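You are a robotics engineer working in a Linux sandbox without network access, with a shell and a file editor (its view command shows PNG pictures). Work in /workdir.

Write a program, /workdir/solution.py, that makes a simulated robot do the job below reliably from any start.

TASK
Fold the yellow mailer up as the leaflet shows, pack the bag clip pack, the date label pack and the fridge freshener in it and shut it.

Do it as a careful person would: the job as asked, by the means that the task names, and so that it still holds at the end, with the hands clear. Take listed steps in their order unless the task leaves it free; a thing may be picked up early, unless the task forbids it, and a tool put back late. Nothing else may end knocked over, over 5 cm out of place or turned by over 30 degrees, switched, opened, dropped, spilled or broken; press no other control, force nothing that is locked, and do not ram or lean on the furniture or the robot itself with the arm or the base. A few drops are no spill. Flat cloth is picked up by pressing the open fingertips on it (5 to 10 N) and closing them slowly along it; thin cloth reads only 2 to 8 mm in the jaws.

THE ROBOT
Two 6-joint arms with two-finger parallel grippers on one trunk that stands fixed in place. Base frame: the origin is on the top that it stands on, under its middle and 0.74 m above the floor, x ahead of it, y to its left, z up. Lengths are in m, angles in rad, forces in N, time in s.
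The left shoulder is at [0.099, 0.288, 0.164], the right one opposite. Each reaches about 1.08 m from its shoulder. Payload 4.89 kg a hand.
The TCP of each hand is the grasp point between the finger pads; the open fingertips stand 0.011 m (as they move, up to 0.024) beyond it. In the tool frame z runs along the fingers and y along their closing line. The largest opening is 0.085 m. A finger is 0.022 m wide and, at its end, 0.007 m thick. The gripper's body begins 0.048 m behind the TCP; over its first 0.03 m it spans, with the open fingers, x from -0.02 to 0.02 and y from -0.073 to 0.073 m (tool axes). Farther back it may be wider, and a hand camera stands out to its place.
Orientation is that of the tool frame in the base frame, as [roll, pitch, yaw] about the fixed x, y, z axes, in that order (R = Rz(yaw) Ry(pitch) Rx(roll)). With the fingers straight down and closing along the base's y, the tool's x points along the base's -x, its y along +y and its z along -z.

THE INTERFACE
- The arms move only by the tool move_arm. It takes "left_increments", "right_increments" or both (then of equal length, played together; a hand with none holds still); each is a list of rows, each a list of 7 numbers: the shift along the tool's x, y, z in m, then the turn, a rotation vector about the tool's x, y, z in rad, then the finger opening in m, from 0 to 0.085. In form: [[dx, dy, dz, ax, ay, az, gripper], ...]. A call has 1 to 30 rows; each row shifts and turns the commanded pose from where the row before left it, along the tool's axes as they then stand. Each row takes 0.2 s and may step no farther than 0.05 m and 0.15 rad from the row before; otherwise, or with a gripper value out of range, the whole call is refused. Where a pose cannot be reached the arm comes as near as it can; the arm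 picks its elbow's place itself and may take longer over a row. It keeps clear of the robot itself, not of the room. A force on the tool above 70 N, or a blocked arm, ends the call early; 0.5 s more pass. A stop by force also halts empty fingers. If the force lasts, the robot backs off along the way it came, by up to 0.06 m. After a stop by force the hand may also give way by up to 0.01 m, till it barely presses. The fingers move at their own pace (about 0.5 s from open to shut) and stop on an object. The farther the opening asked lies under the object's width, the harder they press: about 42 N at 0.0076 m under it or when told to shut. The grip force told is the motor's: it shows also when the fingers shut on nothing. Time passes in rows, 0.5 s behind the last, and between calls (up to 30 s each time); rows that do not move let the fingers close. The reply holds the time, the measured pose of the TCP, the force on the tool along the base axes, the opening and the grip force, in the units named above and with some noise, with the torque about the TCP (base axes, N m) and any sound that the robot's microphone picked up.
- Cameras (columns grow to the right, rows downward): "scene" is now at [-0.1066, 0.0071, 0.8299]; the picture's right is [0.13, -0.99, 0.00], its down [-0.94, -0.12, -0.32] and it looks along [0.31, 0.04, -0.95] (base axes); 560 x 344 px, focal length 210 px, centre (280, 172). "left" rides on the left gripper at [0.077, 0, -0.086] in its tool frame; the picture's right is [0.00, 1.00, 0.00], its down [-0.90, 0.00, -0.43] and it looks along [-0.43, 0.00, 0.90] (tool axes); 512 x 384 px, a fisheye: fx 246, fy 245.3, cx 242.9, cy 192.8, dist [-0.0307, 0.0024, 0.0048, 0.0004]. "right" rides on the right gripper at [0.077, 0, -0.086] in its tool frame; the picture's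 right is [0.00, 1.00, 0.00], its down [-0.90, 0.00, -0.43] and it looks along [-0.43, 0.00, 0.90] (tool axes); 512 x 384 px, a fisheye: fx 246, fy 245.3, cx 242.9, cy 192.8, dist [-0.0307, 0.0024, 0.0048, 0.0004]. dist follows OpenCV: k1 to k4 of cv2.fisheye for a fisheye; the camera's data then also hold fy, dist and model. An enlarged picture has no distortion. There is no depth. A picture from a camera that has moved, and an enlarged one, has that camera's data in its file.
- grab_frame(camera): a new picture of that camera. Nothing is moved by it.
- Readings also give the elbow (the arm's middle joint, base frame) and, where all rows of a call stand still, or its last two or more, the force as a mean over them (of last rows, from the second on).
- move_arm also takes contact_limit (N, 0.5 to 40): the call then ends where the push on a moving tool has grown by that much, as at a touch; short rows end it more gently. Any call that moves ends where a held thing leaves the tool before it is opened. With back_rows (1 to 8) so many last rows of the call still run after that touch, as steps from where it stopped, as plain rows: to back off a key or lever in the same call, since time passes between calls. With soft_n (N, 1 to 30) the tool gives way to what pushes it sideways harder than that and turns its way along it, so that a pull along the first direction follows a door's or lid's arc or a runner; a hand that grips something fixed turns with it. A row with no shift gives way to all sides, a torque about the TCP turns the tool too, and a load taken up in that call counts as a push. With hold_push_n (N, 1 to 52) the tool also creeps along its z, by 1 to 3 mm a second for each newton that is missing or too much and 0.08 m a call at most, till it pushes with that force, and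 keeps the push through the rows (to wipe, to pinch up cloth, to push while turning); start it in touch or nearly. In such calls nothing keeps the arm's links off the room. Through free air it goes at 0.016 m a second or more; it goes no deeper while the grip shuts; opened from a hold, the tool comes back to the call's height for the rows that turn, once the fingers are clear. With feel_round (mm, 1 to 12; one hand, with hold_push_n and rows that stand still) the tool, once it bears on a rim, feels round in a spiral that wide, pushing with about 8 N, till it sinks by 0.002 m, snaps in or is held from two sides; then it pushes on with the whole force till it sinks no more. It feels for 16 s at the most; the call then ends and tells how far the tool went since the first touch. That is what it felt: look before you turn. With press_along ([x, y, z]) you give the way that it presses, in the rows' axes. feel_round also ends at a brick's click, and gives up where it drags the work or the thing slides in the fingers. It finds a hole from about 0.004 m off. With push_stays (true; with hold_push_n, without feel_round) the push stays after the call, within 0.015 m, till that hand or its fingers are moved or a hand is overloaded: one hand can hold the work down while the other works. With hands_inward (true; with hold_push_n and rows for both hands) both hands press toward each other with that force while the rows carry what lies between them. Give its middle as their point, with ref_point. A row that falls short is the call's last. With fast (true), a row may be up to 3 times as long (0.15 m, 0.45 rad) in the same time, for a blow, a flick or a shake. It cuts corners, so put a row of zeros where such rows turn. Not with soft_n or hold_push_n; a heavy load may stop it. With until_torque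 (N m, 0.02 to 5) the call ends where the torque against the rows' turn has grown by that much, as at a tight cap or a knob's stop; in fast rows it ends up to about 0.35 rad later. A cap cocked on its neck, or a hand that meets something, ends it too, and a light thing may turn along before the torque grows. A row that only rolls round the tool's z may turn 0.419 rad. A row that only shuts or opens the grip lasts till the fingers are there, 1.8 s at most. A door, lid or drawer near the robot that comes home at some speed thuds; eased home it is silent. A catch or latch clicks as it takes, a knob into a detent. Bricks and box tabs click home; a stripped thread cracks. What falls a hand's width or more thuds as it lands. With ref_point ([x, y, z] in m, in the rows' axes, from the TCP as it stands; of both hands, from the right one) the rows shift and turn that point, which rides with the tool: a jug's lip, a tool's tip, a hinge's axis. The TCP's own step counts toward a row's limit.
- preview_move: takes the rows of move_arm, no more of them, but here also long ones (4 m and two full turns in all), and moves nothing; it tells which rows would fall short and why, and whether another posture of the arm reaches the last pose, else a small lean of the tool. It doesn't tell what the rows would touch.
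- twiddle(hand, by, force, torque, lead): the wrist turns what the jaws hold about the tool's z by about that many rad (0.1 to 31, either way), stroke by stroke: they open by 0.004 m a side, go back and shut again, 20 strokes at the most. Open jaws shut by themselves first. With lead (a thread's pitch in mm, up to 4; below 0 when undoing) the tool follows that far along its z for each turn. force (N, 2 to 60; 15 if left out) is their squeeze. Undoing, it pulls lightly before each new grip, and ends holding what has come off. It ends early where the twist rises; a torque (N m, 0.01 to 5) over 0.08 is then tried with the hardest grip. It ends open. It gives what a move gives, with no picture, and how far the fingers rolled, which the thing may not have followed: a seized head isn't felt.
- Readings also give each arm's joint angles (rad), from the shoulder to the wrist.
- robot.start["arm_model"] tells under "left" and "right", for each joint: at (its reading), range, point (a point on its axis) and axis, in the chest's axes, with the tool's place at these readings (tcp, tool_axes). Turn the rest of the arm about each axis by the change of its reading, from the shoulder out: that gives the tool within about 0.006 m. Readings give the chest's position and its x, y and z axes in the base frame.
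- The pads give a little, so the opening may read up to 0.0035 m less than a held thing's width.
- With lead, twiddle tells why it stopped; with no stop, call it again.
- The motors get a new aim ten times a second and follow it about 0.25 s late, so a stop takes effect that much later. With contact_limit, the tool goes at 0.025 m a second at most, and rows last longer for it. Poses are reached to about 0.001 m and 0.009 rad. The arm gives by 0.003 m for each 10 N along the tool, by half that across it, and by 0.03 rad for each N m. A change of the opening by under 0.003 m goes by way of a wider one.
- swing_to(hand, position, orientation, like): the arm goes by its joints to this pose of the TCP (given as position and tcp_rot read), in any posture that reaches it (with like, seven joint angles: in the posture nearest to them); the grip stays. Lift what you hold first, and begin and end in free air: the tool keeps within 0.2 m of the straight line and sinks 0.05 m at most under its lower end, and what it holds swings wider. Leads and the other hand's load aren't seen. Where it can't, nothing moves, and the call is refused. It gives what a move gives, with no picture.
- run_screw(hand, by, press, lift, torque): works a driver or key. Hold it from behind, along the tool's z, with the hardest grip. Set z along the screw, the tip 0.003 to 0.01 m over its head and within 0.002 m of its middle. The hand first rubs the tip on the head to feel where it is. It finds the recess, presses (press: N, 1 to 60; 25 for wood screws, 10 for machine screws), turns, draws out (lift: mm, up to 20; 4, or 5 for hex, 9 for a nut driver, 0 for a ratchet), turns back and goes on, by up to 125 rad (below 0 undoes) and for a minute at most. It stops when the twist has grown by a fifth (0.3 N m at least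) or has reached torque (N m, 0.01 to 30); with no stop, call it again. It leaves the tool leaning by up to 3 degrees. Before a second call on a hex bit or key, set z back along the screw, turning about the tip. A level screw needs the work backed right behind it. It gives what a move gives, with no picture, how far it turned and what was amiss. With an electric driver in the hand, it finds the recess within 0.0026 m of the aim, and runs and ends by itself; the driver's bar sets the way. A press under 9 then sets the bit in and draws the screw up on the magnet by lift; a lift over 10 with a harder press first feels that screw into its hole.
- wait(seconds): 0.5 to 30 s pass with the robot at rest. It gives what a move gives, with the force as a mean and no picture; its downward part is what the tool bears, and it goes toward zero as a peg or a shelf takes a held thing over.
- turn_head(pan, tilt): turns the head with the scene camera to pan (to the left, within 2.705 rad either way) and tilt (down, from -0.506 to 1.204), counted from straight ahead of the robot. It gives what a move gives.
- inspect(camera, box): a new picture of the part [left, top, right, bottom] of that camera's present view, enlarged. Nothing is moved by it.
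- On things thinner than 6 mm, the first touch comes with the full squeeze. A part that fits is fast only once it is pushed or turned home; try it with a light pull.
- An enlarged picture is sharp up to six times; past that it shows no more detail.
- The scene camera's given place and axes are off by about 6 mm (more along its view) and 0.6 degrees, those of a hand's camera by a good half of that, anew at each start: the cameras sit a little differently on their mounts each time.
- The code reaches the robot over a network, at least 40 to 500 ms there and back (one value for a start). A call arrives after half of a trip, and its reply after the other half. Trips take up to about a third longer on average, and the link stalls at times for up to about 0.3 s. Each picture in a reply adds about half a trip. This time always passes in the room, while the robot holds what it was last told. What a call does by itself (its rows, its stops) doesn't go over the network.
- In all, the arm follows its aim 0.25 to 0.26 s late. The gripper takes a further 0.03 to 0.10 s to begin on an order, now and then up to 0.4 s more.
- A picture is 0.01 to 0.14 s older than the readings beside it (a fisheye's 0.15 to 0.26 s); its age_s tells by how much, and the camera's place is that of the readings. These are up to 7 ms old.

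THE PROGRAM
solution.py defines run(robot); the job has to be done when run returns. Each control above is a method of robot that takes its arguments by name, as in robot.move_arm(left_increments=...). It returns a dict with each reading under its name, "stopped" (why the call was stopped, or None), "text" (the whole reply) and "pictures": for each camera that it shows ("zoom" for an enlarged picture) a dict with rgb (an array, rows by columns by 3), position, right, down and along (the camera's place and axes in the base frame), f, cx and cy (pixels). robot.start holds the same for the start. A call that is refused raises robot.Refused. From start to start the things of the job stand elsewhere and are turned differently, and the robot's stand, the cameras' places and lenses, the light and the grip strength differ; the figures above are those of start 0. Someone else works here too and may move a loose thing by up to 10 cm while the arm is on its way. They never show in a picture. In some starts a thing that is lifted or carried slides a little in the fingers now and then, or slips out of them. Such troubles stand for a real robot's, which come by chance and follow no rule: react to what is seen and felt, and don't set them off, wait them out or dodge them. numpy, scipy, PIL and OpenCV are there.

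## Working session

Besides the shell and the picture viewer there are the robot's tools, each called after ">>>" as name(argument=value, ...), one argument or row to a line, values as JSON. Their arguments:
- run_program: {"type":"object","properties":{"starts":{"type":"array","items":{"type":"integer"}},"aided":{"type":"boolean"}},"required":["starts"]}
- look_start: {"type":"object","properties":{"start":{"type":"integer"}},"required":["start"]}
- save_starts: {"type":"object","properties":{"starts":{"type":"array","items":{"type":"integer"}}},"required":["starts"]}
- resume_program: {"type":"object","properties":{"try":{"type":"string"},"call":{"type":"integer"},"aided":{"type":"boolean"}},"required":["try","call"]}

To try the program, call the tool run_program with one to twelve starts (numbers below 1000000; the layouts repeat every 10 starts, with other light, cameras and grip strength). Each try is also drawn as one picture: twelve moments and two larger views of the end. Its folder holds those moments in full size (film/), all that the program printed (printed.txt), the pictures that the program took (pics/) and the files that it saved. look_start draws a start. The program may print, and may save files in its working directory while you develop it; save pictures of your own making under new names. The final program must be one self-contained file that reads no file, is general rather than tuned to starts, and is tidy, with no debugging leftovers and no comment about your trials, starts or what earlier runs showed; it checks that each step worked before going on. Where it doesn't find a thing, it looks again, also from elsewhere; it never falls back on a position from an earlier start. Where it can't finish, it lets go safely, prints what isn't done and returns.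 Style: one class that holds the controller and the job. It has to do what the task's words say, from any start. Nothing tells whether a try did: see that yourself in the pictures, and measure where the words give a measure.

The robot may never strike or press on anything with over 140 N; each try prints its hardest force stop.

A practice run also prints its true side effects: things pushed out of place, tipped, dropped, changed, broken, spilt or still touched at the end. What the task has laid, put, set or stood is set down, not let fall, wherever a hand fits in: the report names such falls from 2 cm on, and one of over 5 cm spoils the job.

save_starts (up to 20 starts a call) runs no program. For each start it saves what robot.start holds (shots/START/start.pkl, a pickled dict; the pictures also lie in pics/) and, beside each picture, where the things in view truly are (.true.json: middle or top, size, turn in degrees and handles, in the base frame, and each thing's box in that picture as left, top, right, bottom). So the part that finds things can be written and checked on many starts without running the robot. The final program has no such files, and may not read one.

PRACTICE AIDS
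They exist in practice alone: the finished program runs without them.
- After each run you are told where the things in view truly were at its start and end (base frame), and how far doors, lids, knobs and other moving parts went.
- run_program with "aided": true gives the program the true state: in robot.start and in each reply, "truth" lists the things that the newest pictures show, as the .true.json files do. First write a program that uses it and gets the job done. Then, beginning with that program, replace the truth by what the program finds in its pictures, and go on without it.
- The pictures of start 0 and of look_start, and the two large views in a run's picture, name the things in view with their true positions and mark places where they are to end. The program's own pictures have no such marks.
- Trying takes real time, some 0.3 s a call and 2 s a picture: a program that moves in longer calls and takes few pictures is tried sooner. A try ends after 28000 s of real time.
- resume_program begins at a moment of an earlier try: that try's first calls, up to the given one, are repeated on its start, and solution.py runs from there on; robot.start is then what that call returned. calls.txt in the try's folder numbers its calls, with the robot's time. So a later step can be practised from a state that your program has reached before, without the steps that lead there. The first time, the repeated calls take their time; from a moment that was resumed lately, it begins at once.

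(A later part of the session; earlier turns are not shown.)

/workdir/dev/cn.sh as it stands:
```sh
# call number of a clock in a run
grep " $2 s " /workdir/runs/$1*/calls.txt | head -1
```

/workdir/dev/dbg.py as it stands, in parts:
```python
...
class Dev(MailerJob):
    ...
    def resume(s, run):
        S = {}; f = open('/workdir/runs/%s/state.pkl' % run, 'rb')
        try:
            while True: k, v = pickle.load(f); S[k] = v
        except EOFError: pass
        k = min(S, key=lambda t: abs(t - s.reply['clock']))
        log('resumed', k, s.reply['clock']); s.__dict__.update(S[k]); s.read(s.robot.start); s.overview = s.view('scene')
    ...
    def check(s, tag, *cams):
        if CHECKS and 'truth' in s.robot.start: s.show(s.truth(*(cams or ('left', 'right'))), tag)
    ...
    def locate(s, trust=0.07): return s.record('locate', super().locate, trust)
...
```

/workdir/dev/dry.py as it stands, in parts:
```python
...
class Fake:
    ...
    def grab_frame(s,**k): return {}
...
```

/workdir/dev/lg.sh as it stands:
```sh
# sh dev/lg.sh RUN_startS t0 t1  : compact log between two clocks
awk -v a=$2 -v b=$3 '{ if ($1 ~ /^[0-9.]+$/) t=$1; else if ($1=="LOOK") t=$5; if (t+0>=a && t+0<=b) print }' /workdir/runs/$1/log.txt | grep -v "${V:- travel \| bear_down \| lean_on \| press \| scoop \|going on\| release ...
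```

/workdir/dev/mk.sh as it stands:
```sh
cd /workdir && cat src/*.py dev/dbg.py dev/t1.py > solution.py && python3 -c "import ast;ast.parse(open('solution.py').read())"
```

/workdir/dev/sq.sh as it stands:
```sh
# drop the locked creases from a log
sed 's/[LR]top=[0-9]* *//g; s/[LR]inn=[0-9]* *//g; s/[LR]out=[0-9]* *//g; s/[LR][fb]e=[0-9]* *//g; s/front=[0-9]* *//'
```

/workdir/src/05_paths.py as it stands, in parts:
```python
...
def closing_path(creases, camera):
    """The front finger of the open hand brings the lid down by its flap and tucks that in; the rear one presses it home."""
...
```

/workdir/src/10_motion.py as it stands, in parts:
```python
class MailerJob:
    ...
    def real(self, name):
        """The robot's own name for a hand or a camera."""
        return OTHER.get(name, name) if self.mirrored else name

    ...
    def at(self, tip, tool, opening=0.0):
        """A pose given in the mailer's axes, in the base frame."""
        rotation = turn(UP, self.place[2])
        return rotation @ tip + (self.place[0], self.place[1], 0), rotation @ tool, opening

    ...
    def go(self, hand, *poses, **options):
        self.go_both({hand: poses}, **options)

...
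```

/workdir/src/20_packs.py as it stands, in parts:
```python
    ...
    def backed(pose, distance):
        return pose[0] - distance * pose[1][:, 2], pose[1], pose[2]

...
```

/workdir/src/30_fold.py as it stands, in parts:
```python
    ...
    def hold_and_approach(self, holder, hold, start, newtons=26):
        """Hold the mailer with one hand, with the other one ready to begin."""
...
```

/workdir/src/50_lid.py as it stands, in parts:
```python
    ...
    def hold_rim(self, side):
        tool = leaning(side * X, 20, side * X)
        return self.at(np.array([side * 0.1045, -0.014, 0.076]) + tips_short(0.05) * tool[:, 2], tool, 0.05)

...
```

```bash
cd /workdir && sh dev/cn.sh 069_start28 919.4; cat > dev/t1.py <<'E'


GUARD, CHECKS, UNTIL = False, True, 99
def main(j):
    j.resume('069_start28'); j.locate()
    path = [j.at(*pose) for pose in closing_path(j.creases, -X)]
    j.hold_and_approach("right", j.hold_rim(1), j.backed(path[0], 0.04), 18)
    n = len(path) - 26; j.go('left', *path[:n], step=0.01); ims = []
    for k in range(n, len(path), 3):
        j.go('left', *path[k:k + 3], step=0.01); j.check('rise %d' % (50 - 2 * (k + 2 - n)), 'left', 'right', 'scene')
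        ims.append(j.robot.grab_frame(camera=j.real('right'))['pictures'][j.real('right')]['rgb'])
    cv2.imwrite('steps.png', cv2.resize(np.vstack([np.hstack(ims[i:i + 3]) for i in (0, 3, 6)]), None, fx=.8, fy=.8)[..., ::-1])
E
sh dev/mk.sh
```

```text
528 919.4 s move_arm
```

>>> resume_program(
  try="069_start28",
  call=528,
  aided=true,
)

```text
start 28: the program ran to its end; ended at 957 s after 55 calls; force stops 0; side effects: kit box lid is still touched; kit box right side is still touched; kit box right roll is still touched; picture: runs/070_start28/film.png
truly, at the start (base frame, m): yellow mailer middle [0.179, -0.065, 0.002], turned -111.0 degrees; bag clip pack middle [0.041, 0.141, 0.009], turned -61.0 degrees; yellow mailer inside top [0.183, -0.067, 0.003], turned -111.0 degrees; date label pack middle [0.154, 0.31, 0.008], turned -151.0 degrees; fridge freshener middle [0.196, -0.426, 0.009], turned 176.0 degrees; yellow mailer tuck flap middle [0.433, -0.165, 0.002], turned to -0.0 degrees (shut 90.0, open 0.0); yellow mailer right lid wing middle [0.307, -0.244, 0.002], turned to 0.0 degrees (shut 90.0, open 0.0); mailer leaflet middle [0.444, -0.553, 0.133], turned -101.0 degrees; yellow mailer lid middle [0.351, -0.133, 0.002], turned to -0.0 degrees (shut 90.0, open 0.0); yellow mailer left lid wing middle [0.394, -0.022, 0.002], turned to 0.0 degrees (shut 90.0, open 0.0); yellow mailer left back ear middle [0.31, 0.018, 0.002], turned to 0.0 degrees (shut 90.0, open 0.0); yellow mailer right back ear middle [0.219, -0.215, 0.002], turned to 0.0 degrees (shut 90.0, open 0.0); yellow mailer back wall middle [0.266, -0.099, 0.002], turned to -0.0 degrees (shut 90.0, open 0.0); yellow mailer left inner wall middle [0.259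, 0.138, 0.002], turned to 0.0 degrees (shut 90.0, open 0.0); yellow mailer left wall top middle [0.245, 0.102, 0.002], turned to 0.0 degrees (shut 90.0, open 0.0); yellow mailer left outer wall middle [0.23, 0.065, 0.002], turned to -0.0 degrees (shut 90.0, open 0.0)
truly, at the end (base frame, m): yellow mailer middle [0.234, -0.001, 0.002], turned -91.0 degrees; bag clip pack middle [0.239, 0.0, 0.045], turned 89.0 degrees; date label pack middle [0.246, 0.002, 0.011], turned -1.0 degrees; fridge freshener middle [0.239, -0.001, 0.027], turned 178.0 degrees; yellow mailer right wall top middle [0.232, -0.1, 0.075], turned to 76.9 degrees (shut 90.0, open 0.0); yellow mailer lid middle [0.235, -0.001, 0.074], turned to 89.8 degrees (shut 90.0, open 0.0); yellow mailer right lid wing middle [0.234, -0.093, 0.047], turned to 89.2 degrees (shut 90.0, open 0.0); yellow mailer right inner wall middle [0.232, -0.097, 0.04], turned to 102.4 degrees (shut 90.0, open 0.0); yellow mailer right outer wall middle [0.232, -0.104, 0.038], turned to 90.1 degrees (shut 90.0, open 0.0); yellow mailer tuck flap middle [0.18, 0.0, 0.041], turned to 89.7 degrees (shut 90.0, open 0.0); yellow mailer front wall middle [0.175, 0.0, 0.038], turned to 86.5 degrees (shut 90.0, open 0.0); yellow mailer left wall top middle [0.236, 0.1, 0.075], turned to 80.1 degrees (shut 90.0, open 0.0); yellow mailer back wall middle [0.29, -0.001, 0.038], turned to 90.6 degrees (shut 90.0, open 0.0); yellow mailer left lid wing middle [0.237, 0.092, 0.047], turned to 89.4 degrees (shut 90.0, open 0.0); yellow mailer left front ear middle [0.202, 0.1, 0.038], turned to 89.5 degrees (shut 90.0, open 0.0); yellow mailer left inner wall middle [0.236, 0.096, 0.04], turned to 99.3 degrees (shut 90.0, open 0.0)
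truly, parts that move: yellow mailer tuck flap turns from 90 (shut) to 0 (open) degrees: -0 at the start, -0.2 to 109.5 on the way, 89.7 at the end; yellow mailer right lid wing turns from 90 (shut) to 0 (open) degrees: 0 at the start, 0 to 167 on the way, 89.2 at the end; yellow mailer lid turns from 90 (shut) to 0 (open) degrees: -0 at the start, -34.5 to 89.8 on the way, 89.8 at the end; yellow mailer left lid wing turns from 90 (shut) to 0 (open) degrees: 0 at the start, -10.3 to 171.5 on the way, 89.4 at the end; yellow mailer left back ear turns from 90 (shut) to 0 (open) degrees: 0 at the start, -3.5 to 154.2 on the way, 89.5 at the end; yellow mailer right back ear turns from 90 (shut) to 0 (open) degrees: 0 at the start, 0 to 90.1 on the way, 90 at the end; yellow mailer back wall turns from 90 (shut) to 0 (open) degrees: -0 at the start, -0 to 90.6 on the way, 90.6 at the end; yellow mailer left inner wall turns from 90 (shut) to 0 (open) degrees: 0 at the start, 0 to 135.8 on the way, 99.3 at the end
```

```bash
cd /workdir && W=200 sh dev/lg.sh 070_start28 0 9999 | sh dev/sq.sh | cut -c1-150; cp runs/070_start28/steps.png pics/a.png
```

```text
resumed 919.4 919.4
LK1 locate 919.4 pics 3 share 0.74 err [0.5 1 0.1] Rtop-4 Rfe-6 Ltop-3
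 M[1 -0 2.]/-91.0/t0 flap=52 Rwin=87 back=83 lid=-14 Lwin=89 
935.9 main l [-1 -1 156] e [-0.7 -3.1 2.2] F [0 -1 3] w44.7 H[1 -1 25] 
937.4 main l [0 -11 136] e [-0.4 -2.7 1.5] F [-1 -2 2] w44.7 H[1 -1 25] 
 TRUTH rise 46 M[1 1 2.]/-91.0/t0 Rwin=89 flap=100 lid=38 Lwin=89 back=89 
939.4 main l [0 -14 127] e [-0.4 -2.1 2 ] F [-1 -3 4] w44.7 H[2 -2 25] 
 TRUTH rise 40 M[1 1 2.]/-91.0/t0 Rwin=89 flap=105 lid=44 Lwin=89 back=89 
941.5 main l [-1 -17 116] e [-0.9 -2.9 1.4] F [0 -4 3] w44.7 H[2 -1 25] 
 TRUTH rise 34 M[1 1 2.]/-91.0/t0 Rwin=89 flap=110 lid=49 Lwin=89 back=89 
943.6 main l [-1 -23 106] e [-0.9 -1.3 2.1] F [0 -1 3] w45.6/4N H[1 -2 24] 
 TRUTH rise 28 M[1 1 2.]/-91.0/t0 Rwin=89 flap=106 lid=57 Lwin=89 back=89 
948.1 main l [0 -29 100] e [-0.1 0.9 2.1] F [-2 2 2] w44.6/2N H[1 -3 25] 
948.1 main l [0 -29 100] e [-0.1 0.9 2.1] F [-2 2 2] w44.6/2N H[1 -3 25] 
 TRUTH rise 22 M[1 1 2.]/-91.0/t0 Rwin=90 flap=104 lid=63 Lwin=89 back=90 
950.1 main l [0 -35 97] e [-0.1 0.2 1.4] F [0 0 4] w44.5 H[0 -3 24] 
 TRUTH rise 16 M[1 1 2.]/-91.0/t0 Rwin=89 flap=102 lid=70 Lwin=89 back=91 
952.2 main l [0 -37 91] e [-0.1 0 0.8] F [-1 0 3] w43.9 H[0 -3 24] 
 TRUTH rise 10 M[1 1 2.]/-91.0/t0 Rwin=89 lid=77 flap=99 Lwin=89 back=91 
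954.3 main l [0 -38 84] e [-0 -0.1 0.7] F [0 -1 3] w43.9 H[0 -2 25] 
 TRUTH rise 4 M[1 1 2.]/-91.0/t0 lid=84 Rwin=89 flap=94 Lwin=89 back=91 
956.1 main l [0 -38 79] e [-0.1 0.5 0.4] F [-1 0 1] w43.9 H[1 -3 24] 
 TRUTH rise -2 M[1 1 2.]/-91.0/t0 lid=90 Rwin=89 flap=90 back=91 Lwin=89 
```

View /workdir/pics/a.png

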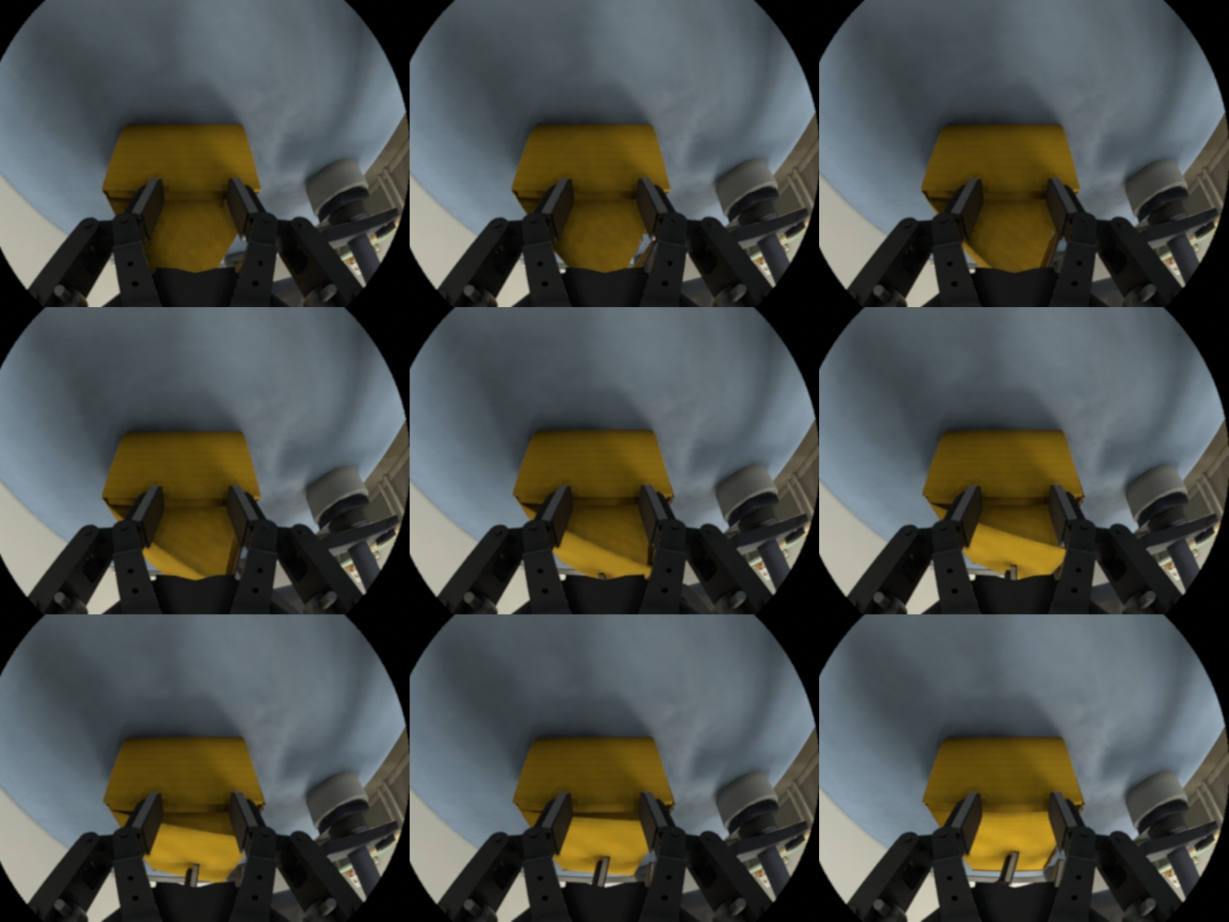

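```bash
cd /workdir && wc -l src/*.py dev/*.py && cat src/50_lid.py && cat src/05_paths.py
```

```text
   266 src/00_head.py
   117 src/05_paths.py
   238 src/07_sight.py
   290 src/10_motion.py
   273 src/15_look.py
   271 src/20_packs.py
   218 src/30_fold.py
   217 src/40_sides.py
   101 src/50_lid.py
    44 src/60_job.py
    34 dev/ana1.py
    95 dev/base.py
    17 dev/cam.py
   170 dev/dbg.py
    58 dev/dry.py
    50 dev/e1.py
     4 dev/ed.py
    21 dev/ev.py
    16 dev/f10.py
    13 dev/f11.py
    21 dev/f12.py
     6 dev/f13.py
    13 dev/f14.py
    24 dev/f15.py
    18 dev/f16.py
    22 dev/f3.py
    15 dev/f4.py
    10 dev/f5.py
    20 dev/f6.py
     8 dev/f7.py
    19 dev/f8.py
    12 dev/f9.py
    73 dev/feas.py
    41 dev/feas2.py
    56 dev/kin.py
    45 dev/lib.py
    12 dev/mont.py
    10 dev/room.py
    27 dev/rp.py
     5 dev/t0.py
    12 dev/t1.py
    12 dev/tab.py
     5 dev/tr.py
    24 dev/v0.py
    10 dev/v1.py
    10 dev/v2.py
    15 dev/v3.py
     8 dev/w1.py
  3066 total

    # ---- Packing ----

    def bring_to_middle(self):
        self.bring_to(FOR_LID - (max(0, 0.615 - self.walls[1]), 0, 0), 0.02)

    def in_mailer(self, hand, name, top):
        """Whether the camera of a hand above the mailer shows this pack in it."""
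        inside = placed(grid(np.linspace(-0.085, 0.085, 35), np.linspace(-0.05, 0.05, 21), [top]), self.place)
        return (kinds_at(self.view(hand), inside) == PACK_COLOURS[name]).mean() > 0.02

    def pack_in(self, name):
        """Lay a pack in the middle of the box, on those that lie there."""
        self.bring_to_middle()
        height = CARD + sum(PACKS[other][2] for other in self.packed)
        if name not in self.packs:
            self.find_packs()
        if not self.grasps(name, self.packs[name]):
            self.put_aside(pack_points(name, self.packs[name]))
        options = self.grasps(name, self.packs[name])
        self.expect(options, f"no hand gets round the {name}")
        hand, style = options[0]
        if not self.take(hand, name, style):
            self.find_packs()
            raise Failed(f"the {name} was not taken up")

        def pose_in_box():
            middle = self.at(0.005 * Y, np.eye(3))[0]
            turns = (-90 * style[0],) if PACKS[name][0] < 0.09 else (0, 180)
            return max((self.grasp_pose(name, (*middle[:2], self.place[2] + angle), style, height) for angle in turns),
                       key=lambda pose: self.room_at(hand, [pose])[0])

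        for _ in range(3):
            pose, before = pose_in_box(), self.place
            self.make_way(hand, self.room_at(hand, [pose, self.backed(pose, 0.1)])[1])
            self.expect(self.carry(hand, name, pose[0] + (0.10 - height) * UP, pose[1]), f"the {name} has slipped out")
            found = self.fit_place(self.mailer_views())
            self.place = found.place if found.share > 0.45 else before
            if np.abs((self.place - before) / (0.006, 0.006, 4)).max() < 1:
                break
        laid = self.set_down(hand, name, pose, 0.012, 0.11 - height)
        self.expect(laid or self.in_mailer(hand, name, height + PACKS[name][2]), f"the {name} is not in the mailer")
        self.packed.append(name)

    # ---- Shutting ----

    def hold_rim(self, side):
        tool = leaning(side * X, 20, side * X)
        return self.at(np.array([side * 0.1045, -0.014, 0.076]) + tips_short(0.05) * tool[:, 2], tool, 0.05)

    def fold_wing(self, side):
        hand = HANDS[side > 0]
        path = [self.at(*pose) for pose in wing_path(side, self.creases, 165)]
        self.hold_and_approach(OTHER[hand], self.hold_rim(-side), self.backed(path[0], 0.05))
        self.loose = ("lid", ("wing", side))
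        self.go(hand, *path, path[-1], step=0.014)
        self.check("wing", hand)
        self.go(hand, *path[-3:11:-2], self.backed(path[12], 0.06), step=0.02)
        self.creases["wing", side] = 90
        self.locate()
        self.expect(self.creases["wing", side] > 83, "a wing of the lid does not stay in")

    def fold_flap(self):
        path = [self.at(*pose) for pose in flap_path(self.creases, X)]
        self.hold_and_approach("right", self.hold_rim(1), self.backed((*path[0][:2], 0.06), 0.06), 18)
        self.loose = ("flap",)
        self.go("left", (*path[0][:2], 0.06), (*path[0][:2], 0.04), step=0.02)
        self.squeeze("left", CARD)
        self.go("left", *path[1:], path[-1], step=0.01)
        self.check("flap", "left")
        self.go("left", *path[-2:7:-1])
        self.go("left", self.shifted("left", 0, 0.05))
        self.go("left", self.backed(self.shifted("left", 0), 0.06))
        self.creases["flap"] = 52
        self.locate()
        self.expect(self.creases["flap"] > 40, "the tuck flap does not stay bent")

    def lower_lid(self):
        path = [self.at(*pose) for pose in closing_path(self.creases, -X)]
        self.hold_and_approach("right", self.hold_rim(1), self.backed(path[0], 0.04), 18)
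        self.loose = ("lid", "flap")
        self.go("left", *path, path[-1], step=0.01)
        self.check("closing", "left")
        self.go("left", self.shifted("left", -0.004 * UP))
        self.go("left", self.shifted("left", 0.02 * UP), self.shifted("left", 0.10 * UP), step=0.005)
        self.release("right", 0.1)
        self.creases.update(back=90, lid=90, flap=88)
        self.loose = ("lid",)
        self.locate()
        self.expect(self.creases["back"] + self.creases["lid"] > 168, "the lid does not stay shut")

    def shut(self):
        """Wings and tuck flap bent, then the lid lowered with them inside."""
        self.locate()
        self.bring_to_middle()
        for side in (1, -1):
            if self.creases["wing", side] < 83:
                self.fold_wing(side)
        if self.creases["flap"] < 40:
            self.fold_flap()
        self.lower_lid()


def on_panel(hinge, out, angle, radius, tool):
    """The tips touching the underside of a panel that has been raised by angle from the way out."""
    a = np.radians(angle)
    along, under = np.cos(a) * out + np.sin(a) * UP, np.sin(a) * out - np.cos(a) * UP
    return tip_on(hinge + CARD / 2 * (UP + under) + radius * along, under, tool)


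def on_wall(hinge, out, angle, tool):
    """The tips pushing a wall over. They slide toward its crease, so that their friction keeps the blank from moving."""
    a = np.radians(angle)
    along, under = np.cos(a) * out + np.sin(a) * UP, np.sin(a) * out - np.cos(a) * UP
    radius = np.interp(angle, (65, 124, 160), (0.063, 0.056, 0.048))
    return hinge + CARD / 2 * (UP + under) + radius * along + PAD[0] * abs(under @ tool[:, 0]) * under


def on_edge(hinge, out, angle, length, tool, overlap=0.0):
    """The side of the fingers against the free edge of a panel, with the tips reaching past it by overlap."""
    a = np.radians(angle)
    along, under = np.cos(a) * out + np.sin(a) * UP, np.sin(a) * out - np.cos(a) * UP
    across = unit(out - tool[:, 2] * (out @ tool[:, 2]))
    width = sum(half * abs(across @ tool[:, i]) for i, half in enumerate(PAD))
    return hinge + CARD / 2 * (UP + under) + length * along + width * across + overlap * tool[:, 2]


def pad_at(point, out, tool, opening):
    """The open hand with the end of its outer finger's pad at a point."""
    across = np.sign(tool[:, 1] @ out) * tool[:, 1]
    return point - opening / 2 * across + tips_short(opening) * tool[:, 2], tool, opening


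def pad_on_edge(hinge, out, angle, length, tool, opening=SCOOP_OPENING, overlap=0.0):
    """The open hand with the pad of its outer finger against the free edge of a panel."""
    a = np.radians(angle)
    along, under = np.cos(a) * out + np.sin(a) * UP, np.sin(a) * out - np.cos(a) * UP
    return pad_at(hinge + CARD / 2 * (UP + under) + length * along + overlap * tool[:, 2], out, tool, opening)


def roll_path(side, start):
    """The open hand stands a side wall up with its inner finger and rolls the inner wall over, up to the ears."""
    out, path = side * X, []
    tool = leaning(out, 15, -Y)
    for angle in np.append(np.arange(start, 85, 10), 90):
        a = np.radians(angle)
        touch = HALF_X * out + 0.122 * (np.cos(a) * out + np.sin(a) * UP) + 0.013 * out
        path.append(pad_at(touch, -out, tool, 0.065))
    for angle in np.arange(15, 121, 15):
        a, lean = np.radians(angle), np.interp(angle, (100, 150), (15, 0))
        crease = HALF_X * out + (WALL + CARD / 2) * UP + (INNER - WALL_TOP) * (np.cos(a / 2) * UP - np.sin(a / 2) * out)
        face = np.cos(a) * out + np.sin(a) * UP
        touch = crease + 0.045 * (np.cos(a) * UP - np.sin(a) * out) + CARD / 2 * face
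        touch += out * np.interp(angle, (15, 60, 90, 105), (0.012, 0.0075, 0.004, 0))
        apart = (HALF_X + 0.003 - touch @ out) / np.cos(np.radians(lean)) if angle > 90 else 0.065
        path.append(pad_at(touch, -out, turn(X, 18 * angle / 120) @ leaning(out, lean, -Y), apart))
    return path


def reroll_path(side, start):
    """The open hand takes a rolled side wall that has sprung back between its fingers, and stands it up again."""
    hinge, (tip, tool, opening) = side * HALF_X * X, roll_path(side, 80)[-1]
    swings = [turn(side * Y, angle) for angle in np.linspace(90 - start, 0, 10)]
    return [(hinge + swing @ (tip - hinge), swing @ tool, opening) for swing in swings]


def ear_path(side, end, wall_angle, top):
    """Round an ear of the front (end -1) or back (end 1) wall, pushing it low down and near its tip."""
    path, height, tilt = [], 0.021, np.radians(wall_angle)
    for angle in np.linspace(-25, top, 25):
        a = np.radians(angle)
        along, normal = np.array([side * np.cos(a), -end * np.sin(a), 0]), np.array([side * np.sin(a), end * np.cos(a), 0])
        swing = np.interp(angle, (-25, 30, 125), (-3, 8, -35)) if end > 0 else np.clip(angle - 110, -10, 5)
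        toward = heading(swing) * (side, 1, 1)
        tool = leaning(toward, 46, toward) if end > 0 else leaning(toward, 35, heading(swing - np.interp(angle, (-10, 80), (0, 90))) * (side, 1, 1))
        point = np.array([side * EAR, end * (HALF_Y + height / np.tan(tilt)), 0]) + 0.037 * along + CARD / 2 * normal
        tip = tip_on(point, normal, tool)
        path.append((np.array([tip[0], tip[1], 0.015]), tool))
    return [(path[0][0] + 0.028 * end * Y, path[0][1])] + path


def outer_face(creases, panel, x, y):
    """A point of the flat blank on the outer face of a panel, that face's normal, and where the blank's y now points."""
    rotation, shift = panel_frames((0, 0, 0), creases)[panel]
    return rotation @ (x, y, -CARD / 2) + shift, -rotation[:, 2], rotation[:, 1]


def wing_path(side, creases, top):
    """Round a wing of the standing lid till it lies nearly on the lid. The tips push it low down, so that the lid gives little."""
    path, behind = [], outer_face(creases, "lid", 0, LID)[1]
    for angle in np.linspace(-22, top, 26):
        radius, gives = np.interp(angle, (30, 100), (0.051, 0.044)), np.interp(angle, (0, 20, 50, 80, 110, 170), (0, 0.01, 0.016, 0.01, 0, -0.01))
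        point, normal, along = outer_face({**creases, ("wing", side): angle}, ("wing", side), side * (WING + radius), LID + 0.042)
        tool = axes(-along - np.interp(angle, (0, 60), (0.4, 0.55)) * normal, -Y)
        path.append((tip_on(point - gives * behind, normal, tool), tool))
    return path


def flap_path(creases, camera):
    """The tuck flap between the fingers, turned forward about its crease while the lid leans back."""
    path = []
    for angle in np.linspace(0, 105, 16):
        point, normal, along = outer_face({**creases, "flap": angle, "lid": creases["lid"] - 0.15 * angle}, "flap", 0, FLAP + 0.03)
        path.append((point - CARD / 2 * normal, axes(-along, camera)))
    return path


def closing_path(creases, camera):
    """The front finger of the open hand brings the lid down by its flap and tucks that in; the rear one presses it home."""
    path, opening, start = [], 0.044, 180 - creases["back"] - creases["lid"]
    for rise in [*np.arange(start, 52, -5), *[rise for rise in range(50, -1, -2) if rise < start + 6]]:
        shape = {**creases, "lid": 180 - creases["back"] - rise, "flap": np.interp(rise, (32, 50, 75), (108, 92, creases["flap"] + 8))}
        tool = leaning(Y, np.interp(rise, (0, 14, 24, 32, 50, 110), (14, 4, -22, -22, -8, 40)), camera)
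        by_flap = pad_at(outer_face(shape, "flap", 0, FLAP + 0.028)[0], -Y, tool, opening)
        by_lid = pad_at(outer_face(shape, "lid", 0, FLAP - 0.028)[0], Y, tool, opening)
        share = np.interp(rise, (24, 32), (1, 0))
        path.append((share * by_lid[0] + (1 - share) * by_flap[0], tool, opening))
    return path
```

```bash
cd /workdir && cat src/00_head.py && cat src/60_job.py && cat dev/t1.py dev/t0.py dev/tr.py dev/mk.sh
```

```text
"""Fold a roll-end mailer, pack three small packs in it and shut it, with two arms.

Hand poses are those of the shut fingertips. The mailer's own axes start in the middle of its
floor: x runs to its right side wall, y to its lid, z up. Angles of creases are in degrees.
The steps are written for a leaflet on the robot's right; with one on its left they are done mirrored.
"""
import copy
import re
from types import SimpleNamespace

import cv2
import numpy as np
from scipy.spatial import cKDTree
from scipy.spatial.transform import Rotation

HANDS = ("left", "right")
OTHER = {"left": "right", "right": "left"}
X, Y, UP = np.eye(3)
MIRROR = np.array([1, -1, 1])

# Gripper: the shut tips lie TIP beyond the TCP; PAD is half their size along the tool's x and y.
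TIP = 0.0243
PAD = (0.011, 0.0075)
STIFFNESS = 3600.0
SCOOP_OPENING = 0.05

# Right arm (the left one is its mirror image): shoulder, link lengths and joint ranges.
SHOULDER = np.array([0.06, -0.42, 0.164])
BASES = np.array([SHOULDER, SHOULDER * MIRROR])
UPPER, FORE, WRIST_1, WRIST_2, FLANGE = 0.425, 0.392, 0.134, 0.100, 0.242
JOINT_LOW = np.array([-2.967, -1.658, 0.25, -1.152, 0.30, -3.054])
JOINT_HIGH = np.array([2.967, 1.955, 2.862, 4.765, 2.84, 3.054])
LINK_RADII = np.array([0.065, 0.06, 0.05, 0.055, 0.038, 0.04, 0.04, 0.04, 0.04, 0.018, 0.012, 0.012, 0.022])
SELF_MARGIN = np.array([[0.04 if 5 <= j <= 7 and i <= 2 else 0.03 if j >= 8 and i <= 4 else -1.0
                         for j in range(13)] for i in range(13)])
OTHER_MARGIN = np.array([[0.03 if min(i, j) <= 2 else 0.02 if min(i, j) <= 4 else 0.008 for j in range(13)] for i in range(13)])
MAST = (np.array([[0, 0, 0.05], [-0.09, 0, 0.11], [0.0, 0, 0.12]]),
        np.array([[0, 0, 0.06], [0.045, 0, 0.11], [-0.13, 0, 0.8]]), np.array([0.05, 0.028, 0.024]))

# The blank: thickness, and the distances of its creases and edges from the middle of the floor.
CARD, DOUBLE_WALL = 0.003, 0.0098
HALF_X, HALF_Y, WALL = 0.103, 0.0565, 0.073
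WALL_TOP, INNER, SIDE_END = 0.1762, 0.183, 0.2535
EAR, EAR_END, WING, WING_END = 0.100, 0.151, 0.092, 0.155
LID, FLAP, FLAP_END = 0.1296, 0.2389, 0.305

# Card springs back by nearly half, so front and back wall are pushed this far over to stay upright.
OVERFOLD = {"front": 159, "back": 153}

# The packs: length, width and height.
PACKS = {"date label pack": (0.085, 0.050, 0.016), "fridge freshener": (0.075, 0.045, 0.017),
         "bag clip pack": (0.100, 0.045, 0.018)}

# What a pixel may show.
HIDDEN, GREY, TABLE, YELLOW, WHITE, RED, GREEN, BLUE = range(8)
PACK_COLOURS = {"date label pack": BLUE, "fridge freshener": GREEN, "bag clip pack": RED}
LEAFLET_LEAN = 30

# Places (x, y, turn) of the mailer at which both arms can do the steps, with its lid away from the robot.
FOR_WALLS, FOR_RIGHT, FOR_LEFT, FOR_LID = np.array([(0.195, 0.152, -90), (0.275, 0.145, -90), (0.275, -0.145, -90), (0.235, 0, -90)])


def blank_panels():
    """Name: (parent, point of its crease, way from the crease into the panel, outline lying flat)."""
    def strip(x0, x1, y0, y1):
        return [(x0, y0), (x1, y0), (x1, y1), (x0, y1)]

    corner = [(0.065 + 0.022 * np.cos(a), FLAP_END - 0.022 + 0.022 * np.sin(a)) for a in np.radians([0, 30, 60, 90])]
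    panels = {
        "floor": (None, None, None, strip(-HALF_X, HALF_X, -HALF_Y, HALF_Y)),
        "front": ("floor", (0, -HALF_Y), (0, -1), strip(-EAR, EAR, -LID, -HALF_Y)),
        "back": ("floor", (0, HALF_Y), (0, 1), strip(-EAR, EAR, HALF_Y, LID)),
        "lid": ("back", (0, LID), (0, 1), strip(-WING, WING, LID, FLAP)),
        "flap": ("lid", (0, FLAP), (0, 1),
                 [(0.087, FLAP)] + corner + [(-x, y) for x, y in corner[::-1]] + [(-0.087, FLAP)]),
    }
    ear = [(EAR, 0.0595), (EAR_END, 0.0595), (EAR_END, 0.111), (0.127, 0.125), (EAR, 0.127)]
    wing = [(WING, 0.131), (0.112, 0.138), (0.135, 0.155), (WING_END, 0.179), (WING_END, 0.209), (WING, 0.231)]
    inner = [(INNER, -0.0535), (SIDE_END, -0.051), (SIDE_END, 0.051), (INNER, 0.0535)]
    for side in (1, -1):
        for name, parent, crease, outline in (
                ("outer", "floor", HALF_X, strip(HALF_X, WALL_TOP, -0.058, 0.058)),
                ("top", ("outer", side), WALL_TOP, strip(WALL_TOP, INNER, -0.0535, 0.0535)),
                ("inner", ("top", side), INNER, inner),
                ("front ear", "front", EAR, [(x, -y) for x, y in ear]),
                ("back ear", "back", EAR, ear),
                ("wing", "lid", WING, wing)):
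            panels[name, side] = (parent, (side * crease, 0), (side, 0), [(side * x, y) for x, y in outline])
    return panels


PANELS = blank_panels()


class Failed(Exception):
    """A step that did not work."""


def unit(v):
    v = np.asarray(v, float)
    return v / np.linalg.norm(v)


def cross(a, b):
    return np.array([a[1] * b[2] - a[2] * b[1], a[2] * b[0] - a[0] * b[2], a[0] * b[1] - a[1] * b[0]])


def turn(axis, degrees):
    return Rotation.from_rotvec(np.radians(degrees) * np.asarray(axis, float)).as_matrix()


def heading(degrees):
    return np.array([np.cos(np.radians(degrees)), np.sin(np.radians(degrees)), 0.0])


def axes(z, x):
    """Tool axes from the way of the fingers and, roughly, the side that the camera is on."""
    z = unit(z)
    x = unit(np.asarray(x, float) - z * np.dot(x, z))
    return np.column_stack([x, cross(z, x), z])


def leaning(toward, degrees, camera):
    """Fingers down and the camera on one side; then the hand leans over toward another."""
    return turn(unit(cross(UP, toward)), degrees) @ axes(-UP, camera)


def tip_on(point, normal, tool):
    """Where the shut tips are when their edge or corner touches a face at this point."""
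    return point + sum(half * np.tanh(8 * normal @ tool[:, i]) * tool[:, i] for i, half in enumerate(PAD))


def tips_short(opening):
    """How far the tips stand back from their shut place as the jaws open."""
    return 0.0567 - np.sqrt(0.057 ** 2 - (opening / 2 - 0.006) ** 2)


def joints_for(hand, tip, tool):
    """The six joint angles for a pose, elbow up, or None."""
    mirror = MIRROR if hand == "left" else 1
    z, x = tool[:, 2] * mirror, tool[:, 0] * mirror
    wrist = tip * mirror - (FLANGE + TIP) * z - SHOULDER
    radius = np.hypot(wrist[0], wrist[1])
    if radius <= WRIST_1 + 0.01:
        return None
    pan = (np.arctan2(wrist[1], wrist[0]) - np.arcsin(WRIST_1 / radius) + np.pi) % (2 * np.pi) - np.pi
    out = np.array([np.cos(pan), np.sin(pan), 0])
    normal = cross(UP, out)
    link = unit(cross(z, normal) + 1e-9)
    end = wrist - WRIST_2 * link
    reach, height = end @ out, end[2]
    bend = (reach ** 2 + height ** 2 - UPPER ** 2 - FORE ** 2) / (2 * UPPER * FORE)
    if abs(bend) >= 1:
        return None
    elbow = np.arccos(bend)
    lift = np.arctan2(reach, height) - np.arctan2(FORE * np.sin(elbow), UPPER + FORE * bend)
    first = JOINT_LOW[3] - 0.18
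    pitch = (lift + elbow + np.pi / 2 - np.arctan2(link @ out, link[2]) - first) % (2 * np.pi) + first
    return np.array([pan, lift, elbow, pitch, np.arccos(np.clip(z @ normal, -1, 1)),
                     np.arctan2(-x @ cross(z, link), -x @ link)])


def arm_at(hand, q, opening=0.0, loaded=False):
    """The pose of the tips at these joint angles, and the arm as capsules (ends, ends, radii)."""
    out = np.array([np.cos(q[0]), np.sin(q[0]), 0])
    n = cross(UP, out)
    upper, fore, link = (np.sin(a) * out + np.cos(a) * UP for a in (q[1], q[1] + q[2], q[1] + q[2] - q[3] + np.pi / 2))
    elbow = SHOULDER + UPPER * upper
    joint = elbow + FORE * fore
    wrist = joint + WRIST_1 * n + WRIST_2 * link
    z = np.sin(q[4]) * cross(n, link) + np.cos(q[4]) * n
    x = -np.cos(q[5]) * link - np.sin(q[5]) * cross(z, link)
    y, tcp, half = cross(z, x), wrist + FLANGE * z, opening / 2
    knuckle = (0.05 + 0.3 * half) * y
    ends = np.array([
        (SHOULDER - 0.164 * UP, SHOULDER + 0.02 * UP), (SHOULDER + 0.038 * n, SHOULDER + 0.158 * n),
        (SHOULDER + 0.138 * n, SHOULDER + 0.138 * n + 0.4 * upper), (elbow + 0.027 * n, elbow + 0.147 * n),
        (elbow + 0.007 * n, joint + 0.007 * n), (joint - 0.006 * n, joint + 0.134 * n),
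        (wrist - 0.12 * link, wrist), (wrist - 0.02 * z, wrist + 0.07 * z), (wrist + 0.07 * z, tcp - 0.09 * z),
        (tcp - 0.07 * z - knuckle, tcp - 0.07 * z + knuckle),
        (tcp + 0.012 * z + (half + 0.002) * y, tcp - 0.035 * z + (half + 0.018) * y),
        (tcp + 0.012 * z - (half + 0.002) * y, tcp - 0.035 * z - (half + 0.018) * y),
        (tcp - 0.10 * z + 0.04 * x, tcp - 0.10 * z + 0.08 * x)])
    if loaded:
        ends[10:12] = [(edge - 0.045 * x, edge + 0.045 * x) for edge in ends[10:12, 0]]
    mirror = MIRROR if hand == "left" else 1
    ends, z, x = ends * mirror, z * mirror, x * mirror
    return tcp * mirror + TIP * z, np.column_stack([x, cross(z, x), z]), (ends[:, 0], ends[:, 1], LINK_RADII)


def joint_distance(a, b):
    return np.linalg.norm((a - b) * (0.6, 0.6, 0.5, 0.3, 0.25, 0.1))


def way_length(way):
    return sum(joint_distance(a, b) for a, b in zip(way, way[1:]))


def capsule_gaps(one, two):
    u, v = (one[1] - one[0])[:, None], (two[1] - two[0])[None]
    w = one[0][:, None] - two[0][None]
    uu, vv, uv, uw, vw = ((a * b).sum(-1) for a, b in ((u, u), (v, v), (u, v), (u, w), (v, w)))
    s = np.clip((uv * vw - uw * vv) / np.maximum(uu * vv - uv * uv, 1e-12), 0, 1)
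    t = np.clip((uv * s + vw) / vv, 0, 1)
    s = np.clip((uv * t - uw) / uu, 0, 1)
    return np.linalg.norm(w + u * s[..., None] - v * t[..., None], axis=-1) - one[2][:, None] - two[2][None]


def point_gap(capsules, points):
    start, end, radius = capsules
    way = end - start
    length = (way * way).sum(1)
    along = points @ way.T - (start * way).sum(1)
    share = np.clip(along / length, 0, 1)
    square = (points ** 2).sum(1)[:, None] - 2 * points @ start.T + (start ** 2).sum(1) - share * (2 * along - share * length)
    return (np.sqrt(np.maximum(square.min(0), 0)) - radius).min()


def panel_frames(place, creases):
    """For each panel the turn and shift that take it from the flat blank's middle plane to the base frame."""
    frames = {"floor": (turn(UP, place[2]), np.array([place[0], place[1], CARD / 2]))}
    for name, (parent, point, way, _) in list(PANELS.items())[1:]:
        rotation, shift = frames[parent]
        point, fold = np.array([*point, 0.0]), turn((way[1], -way[0], 0), creases[name])
        frames[name] = (rotation @ fold, shift + rotation @ (point - fold @ point))
    return frames


def outline_points(outline, step):
    corners = np.array(outline, float)
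    return np.concatenate([np.linspace(a, b, int(np.linalg.norm(b - a) / step) + 1, endpoint=False)
                           for a, b in zip(corners, np.roll(corners, -1, 0))])


def panel_points(outline):
    rim = outline_points(outline, 0.014)
    middle = rim.mean(0)
    flat = np.concatenate([rim, middle + 0.6 * (rim[::2] - middle), middle + 0.25 * (rim[::5] - middle)])
    return np.column_stack([flat, np.zeros(len(flat))])


PANEL_POINTS = {name: panel_points(panel[3]) for name, panel in PANELS.items()}
FLAT = dict.fromkeys(list(PANELS)[1:], 0.0)
FLAT_POINTS = np.concatenate(list(PANEL_POINTS.values()))


def placed(points, place):
    return points @ turn(UP, place[2]).T + (place[0], place[1], 0)


def nearest(one, two):
    """The least distance, seen from above, between two sets of points."""
    return cKDTree(two[:, :2]).query(one[:, :2])[0].min() if len(two) else 1.0


def pack_points(name, place):
    length, width, height = PACKS[name]
    grid = np.meshgrid(np.linspace(-length, length, 6) / 2, np.linspace(-width, width, 3) / 2, [height])
    return placed(np.reshape(grid, (3, -1)).T, place)


def route_between(*places):
    """Places of the mailer in small steps from one to the next."""
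    legs = [np.linspace(a, b, int(np.abs((b - a) / (0.012, 0.012, 4)).max()) + 1, endpoint=False)
            for a, b in zip(places, places[1:])]
    return np.concatenate(legs + [places[-1:]])

    # ---- The job ----

    def lay_out(self):
        self.slide_blank()
        self.calibrate()

    def persist(self, stage, *arguments):
        """Do a stage; where a step of it goes wrong, draw back, look again and go on from what is seen."""
        for tries in range(8):
            try:
                if tries:
                    self.draw_back()
                    if stage != self.survey:
                        self.locate(trust=0.01)
                return stage(*arguments)
            except (Failed, self.robot.Refused) as trouble:
                reason = trouble
                self.note("RETRY", trouble)
        raise Failed(reason)

    def let_go(self):
        """Let go of everything and take both hands clear."""
        for hand in HANDS:
            try:
                self.draw_back()
                self.travel(hand, self.rest_poses(hand)[0])
            except (Failed, self.robot.Refused) as trouble:
                print(f"The {self.real(hand)} hand stays where it is: {trouble}")

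    def run(self):
        stages = [("finding the things", self.survey), ("laying the blank out", self.lay_out),
                  ("the front wall", self.front_wall), ("the back wall", self.back_wall),
                  ("the first side wall", self.side_wall, 1), ("bending the lid back", self.bend_lid_back),
                  ("the second side wall", self.side_wall, -1),
                  *[(f"packing the {name}", self.pack_in, name) for name in PACKS], ("shutting the lid", self.shut)]
        try:
            while stages:
                self.persist(*stages[0][1:])
                stages.pop(0)
            print("The mailer is folded, packed and shut.")
        except Failed as trouble:
            print(f"Not done: {', '.join(stage[0] for stage in stages)} ({trouble}).")
        self.let_go()


GUARD, CHECKS, UNTIL = False, True, 99
def main(j):
    j.resume('069_start28'); j.locate()
    path = [j.at(*pose) for pose in closing_path(j.creases, -X)]
    j.hold_and_approach("right", j.hold_rim(1), j.backed(path[0], 0.04), 18)
    n = len(path) - 26; j.go('left', *path[:n], step=0.01); ims = []
    for k in range(n, len(path), 3):
        j.go('left', *path[k:k + 3], step=0.01); j.check('rise %d' % (50 - 2 * (k + 2 - n)), 'left', 'right', 'scene')
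        ims.append(j.robot.grab_frame(camera=j.real('right'))['pictures'][j.real('right')]['rgb'])
    cv2.imwrite('steps.png', cv2.resize(np.vstack([np.hstack(ims[i:i + 3]) for i in (0, 3, 6)]), None, fx=.8, fy=.8)[..., ::-1])


GUARD, CHECKS, UNTIL = False, True, 99
def main(j):
    j.run(); log("END", j.reply["clock"])


GUARD, CHECKS, UNTIL = False, True, 99
def main(j):
    j.resume('066_start%d' % START); j.run(); log('END', j.reply['clock'])
cd /workdir && cat src/*.py dev/dbg.py dev/t1.py > solution.py && python3 -c "import ast;ast.parse(open('solution.py').read())"
```

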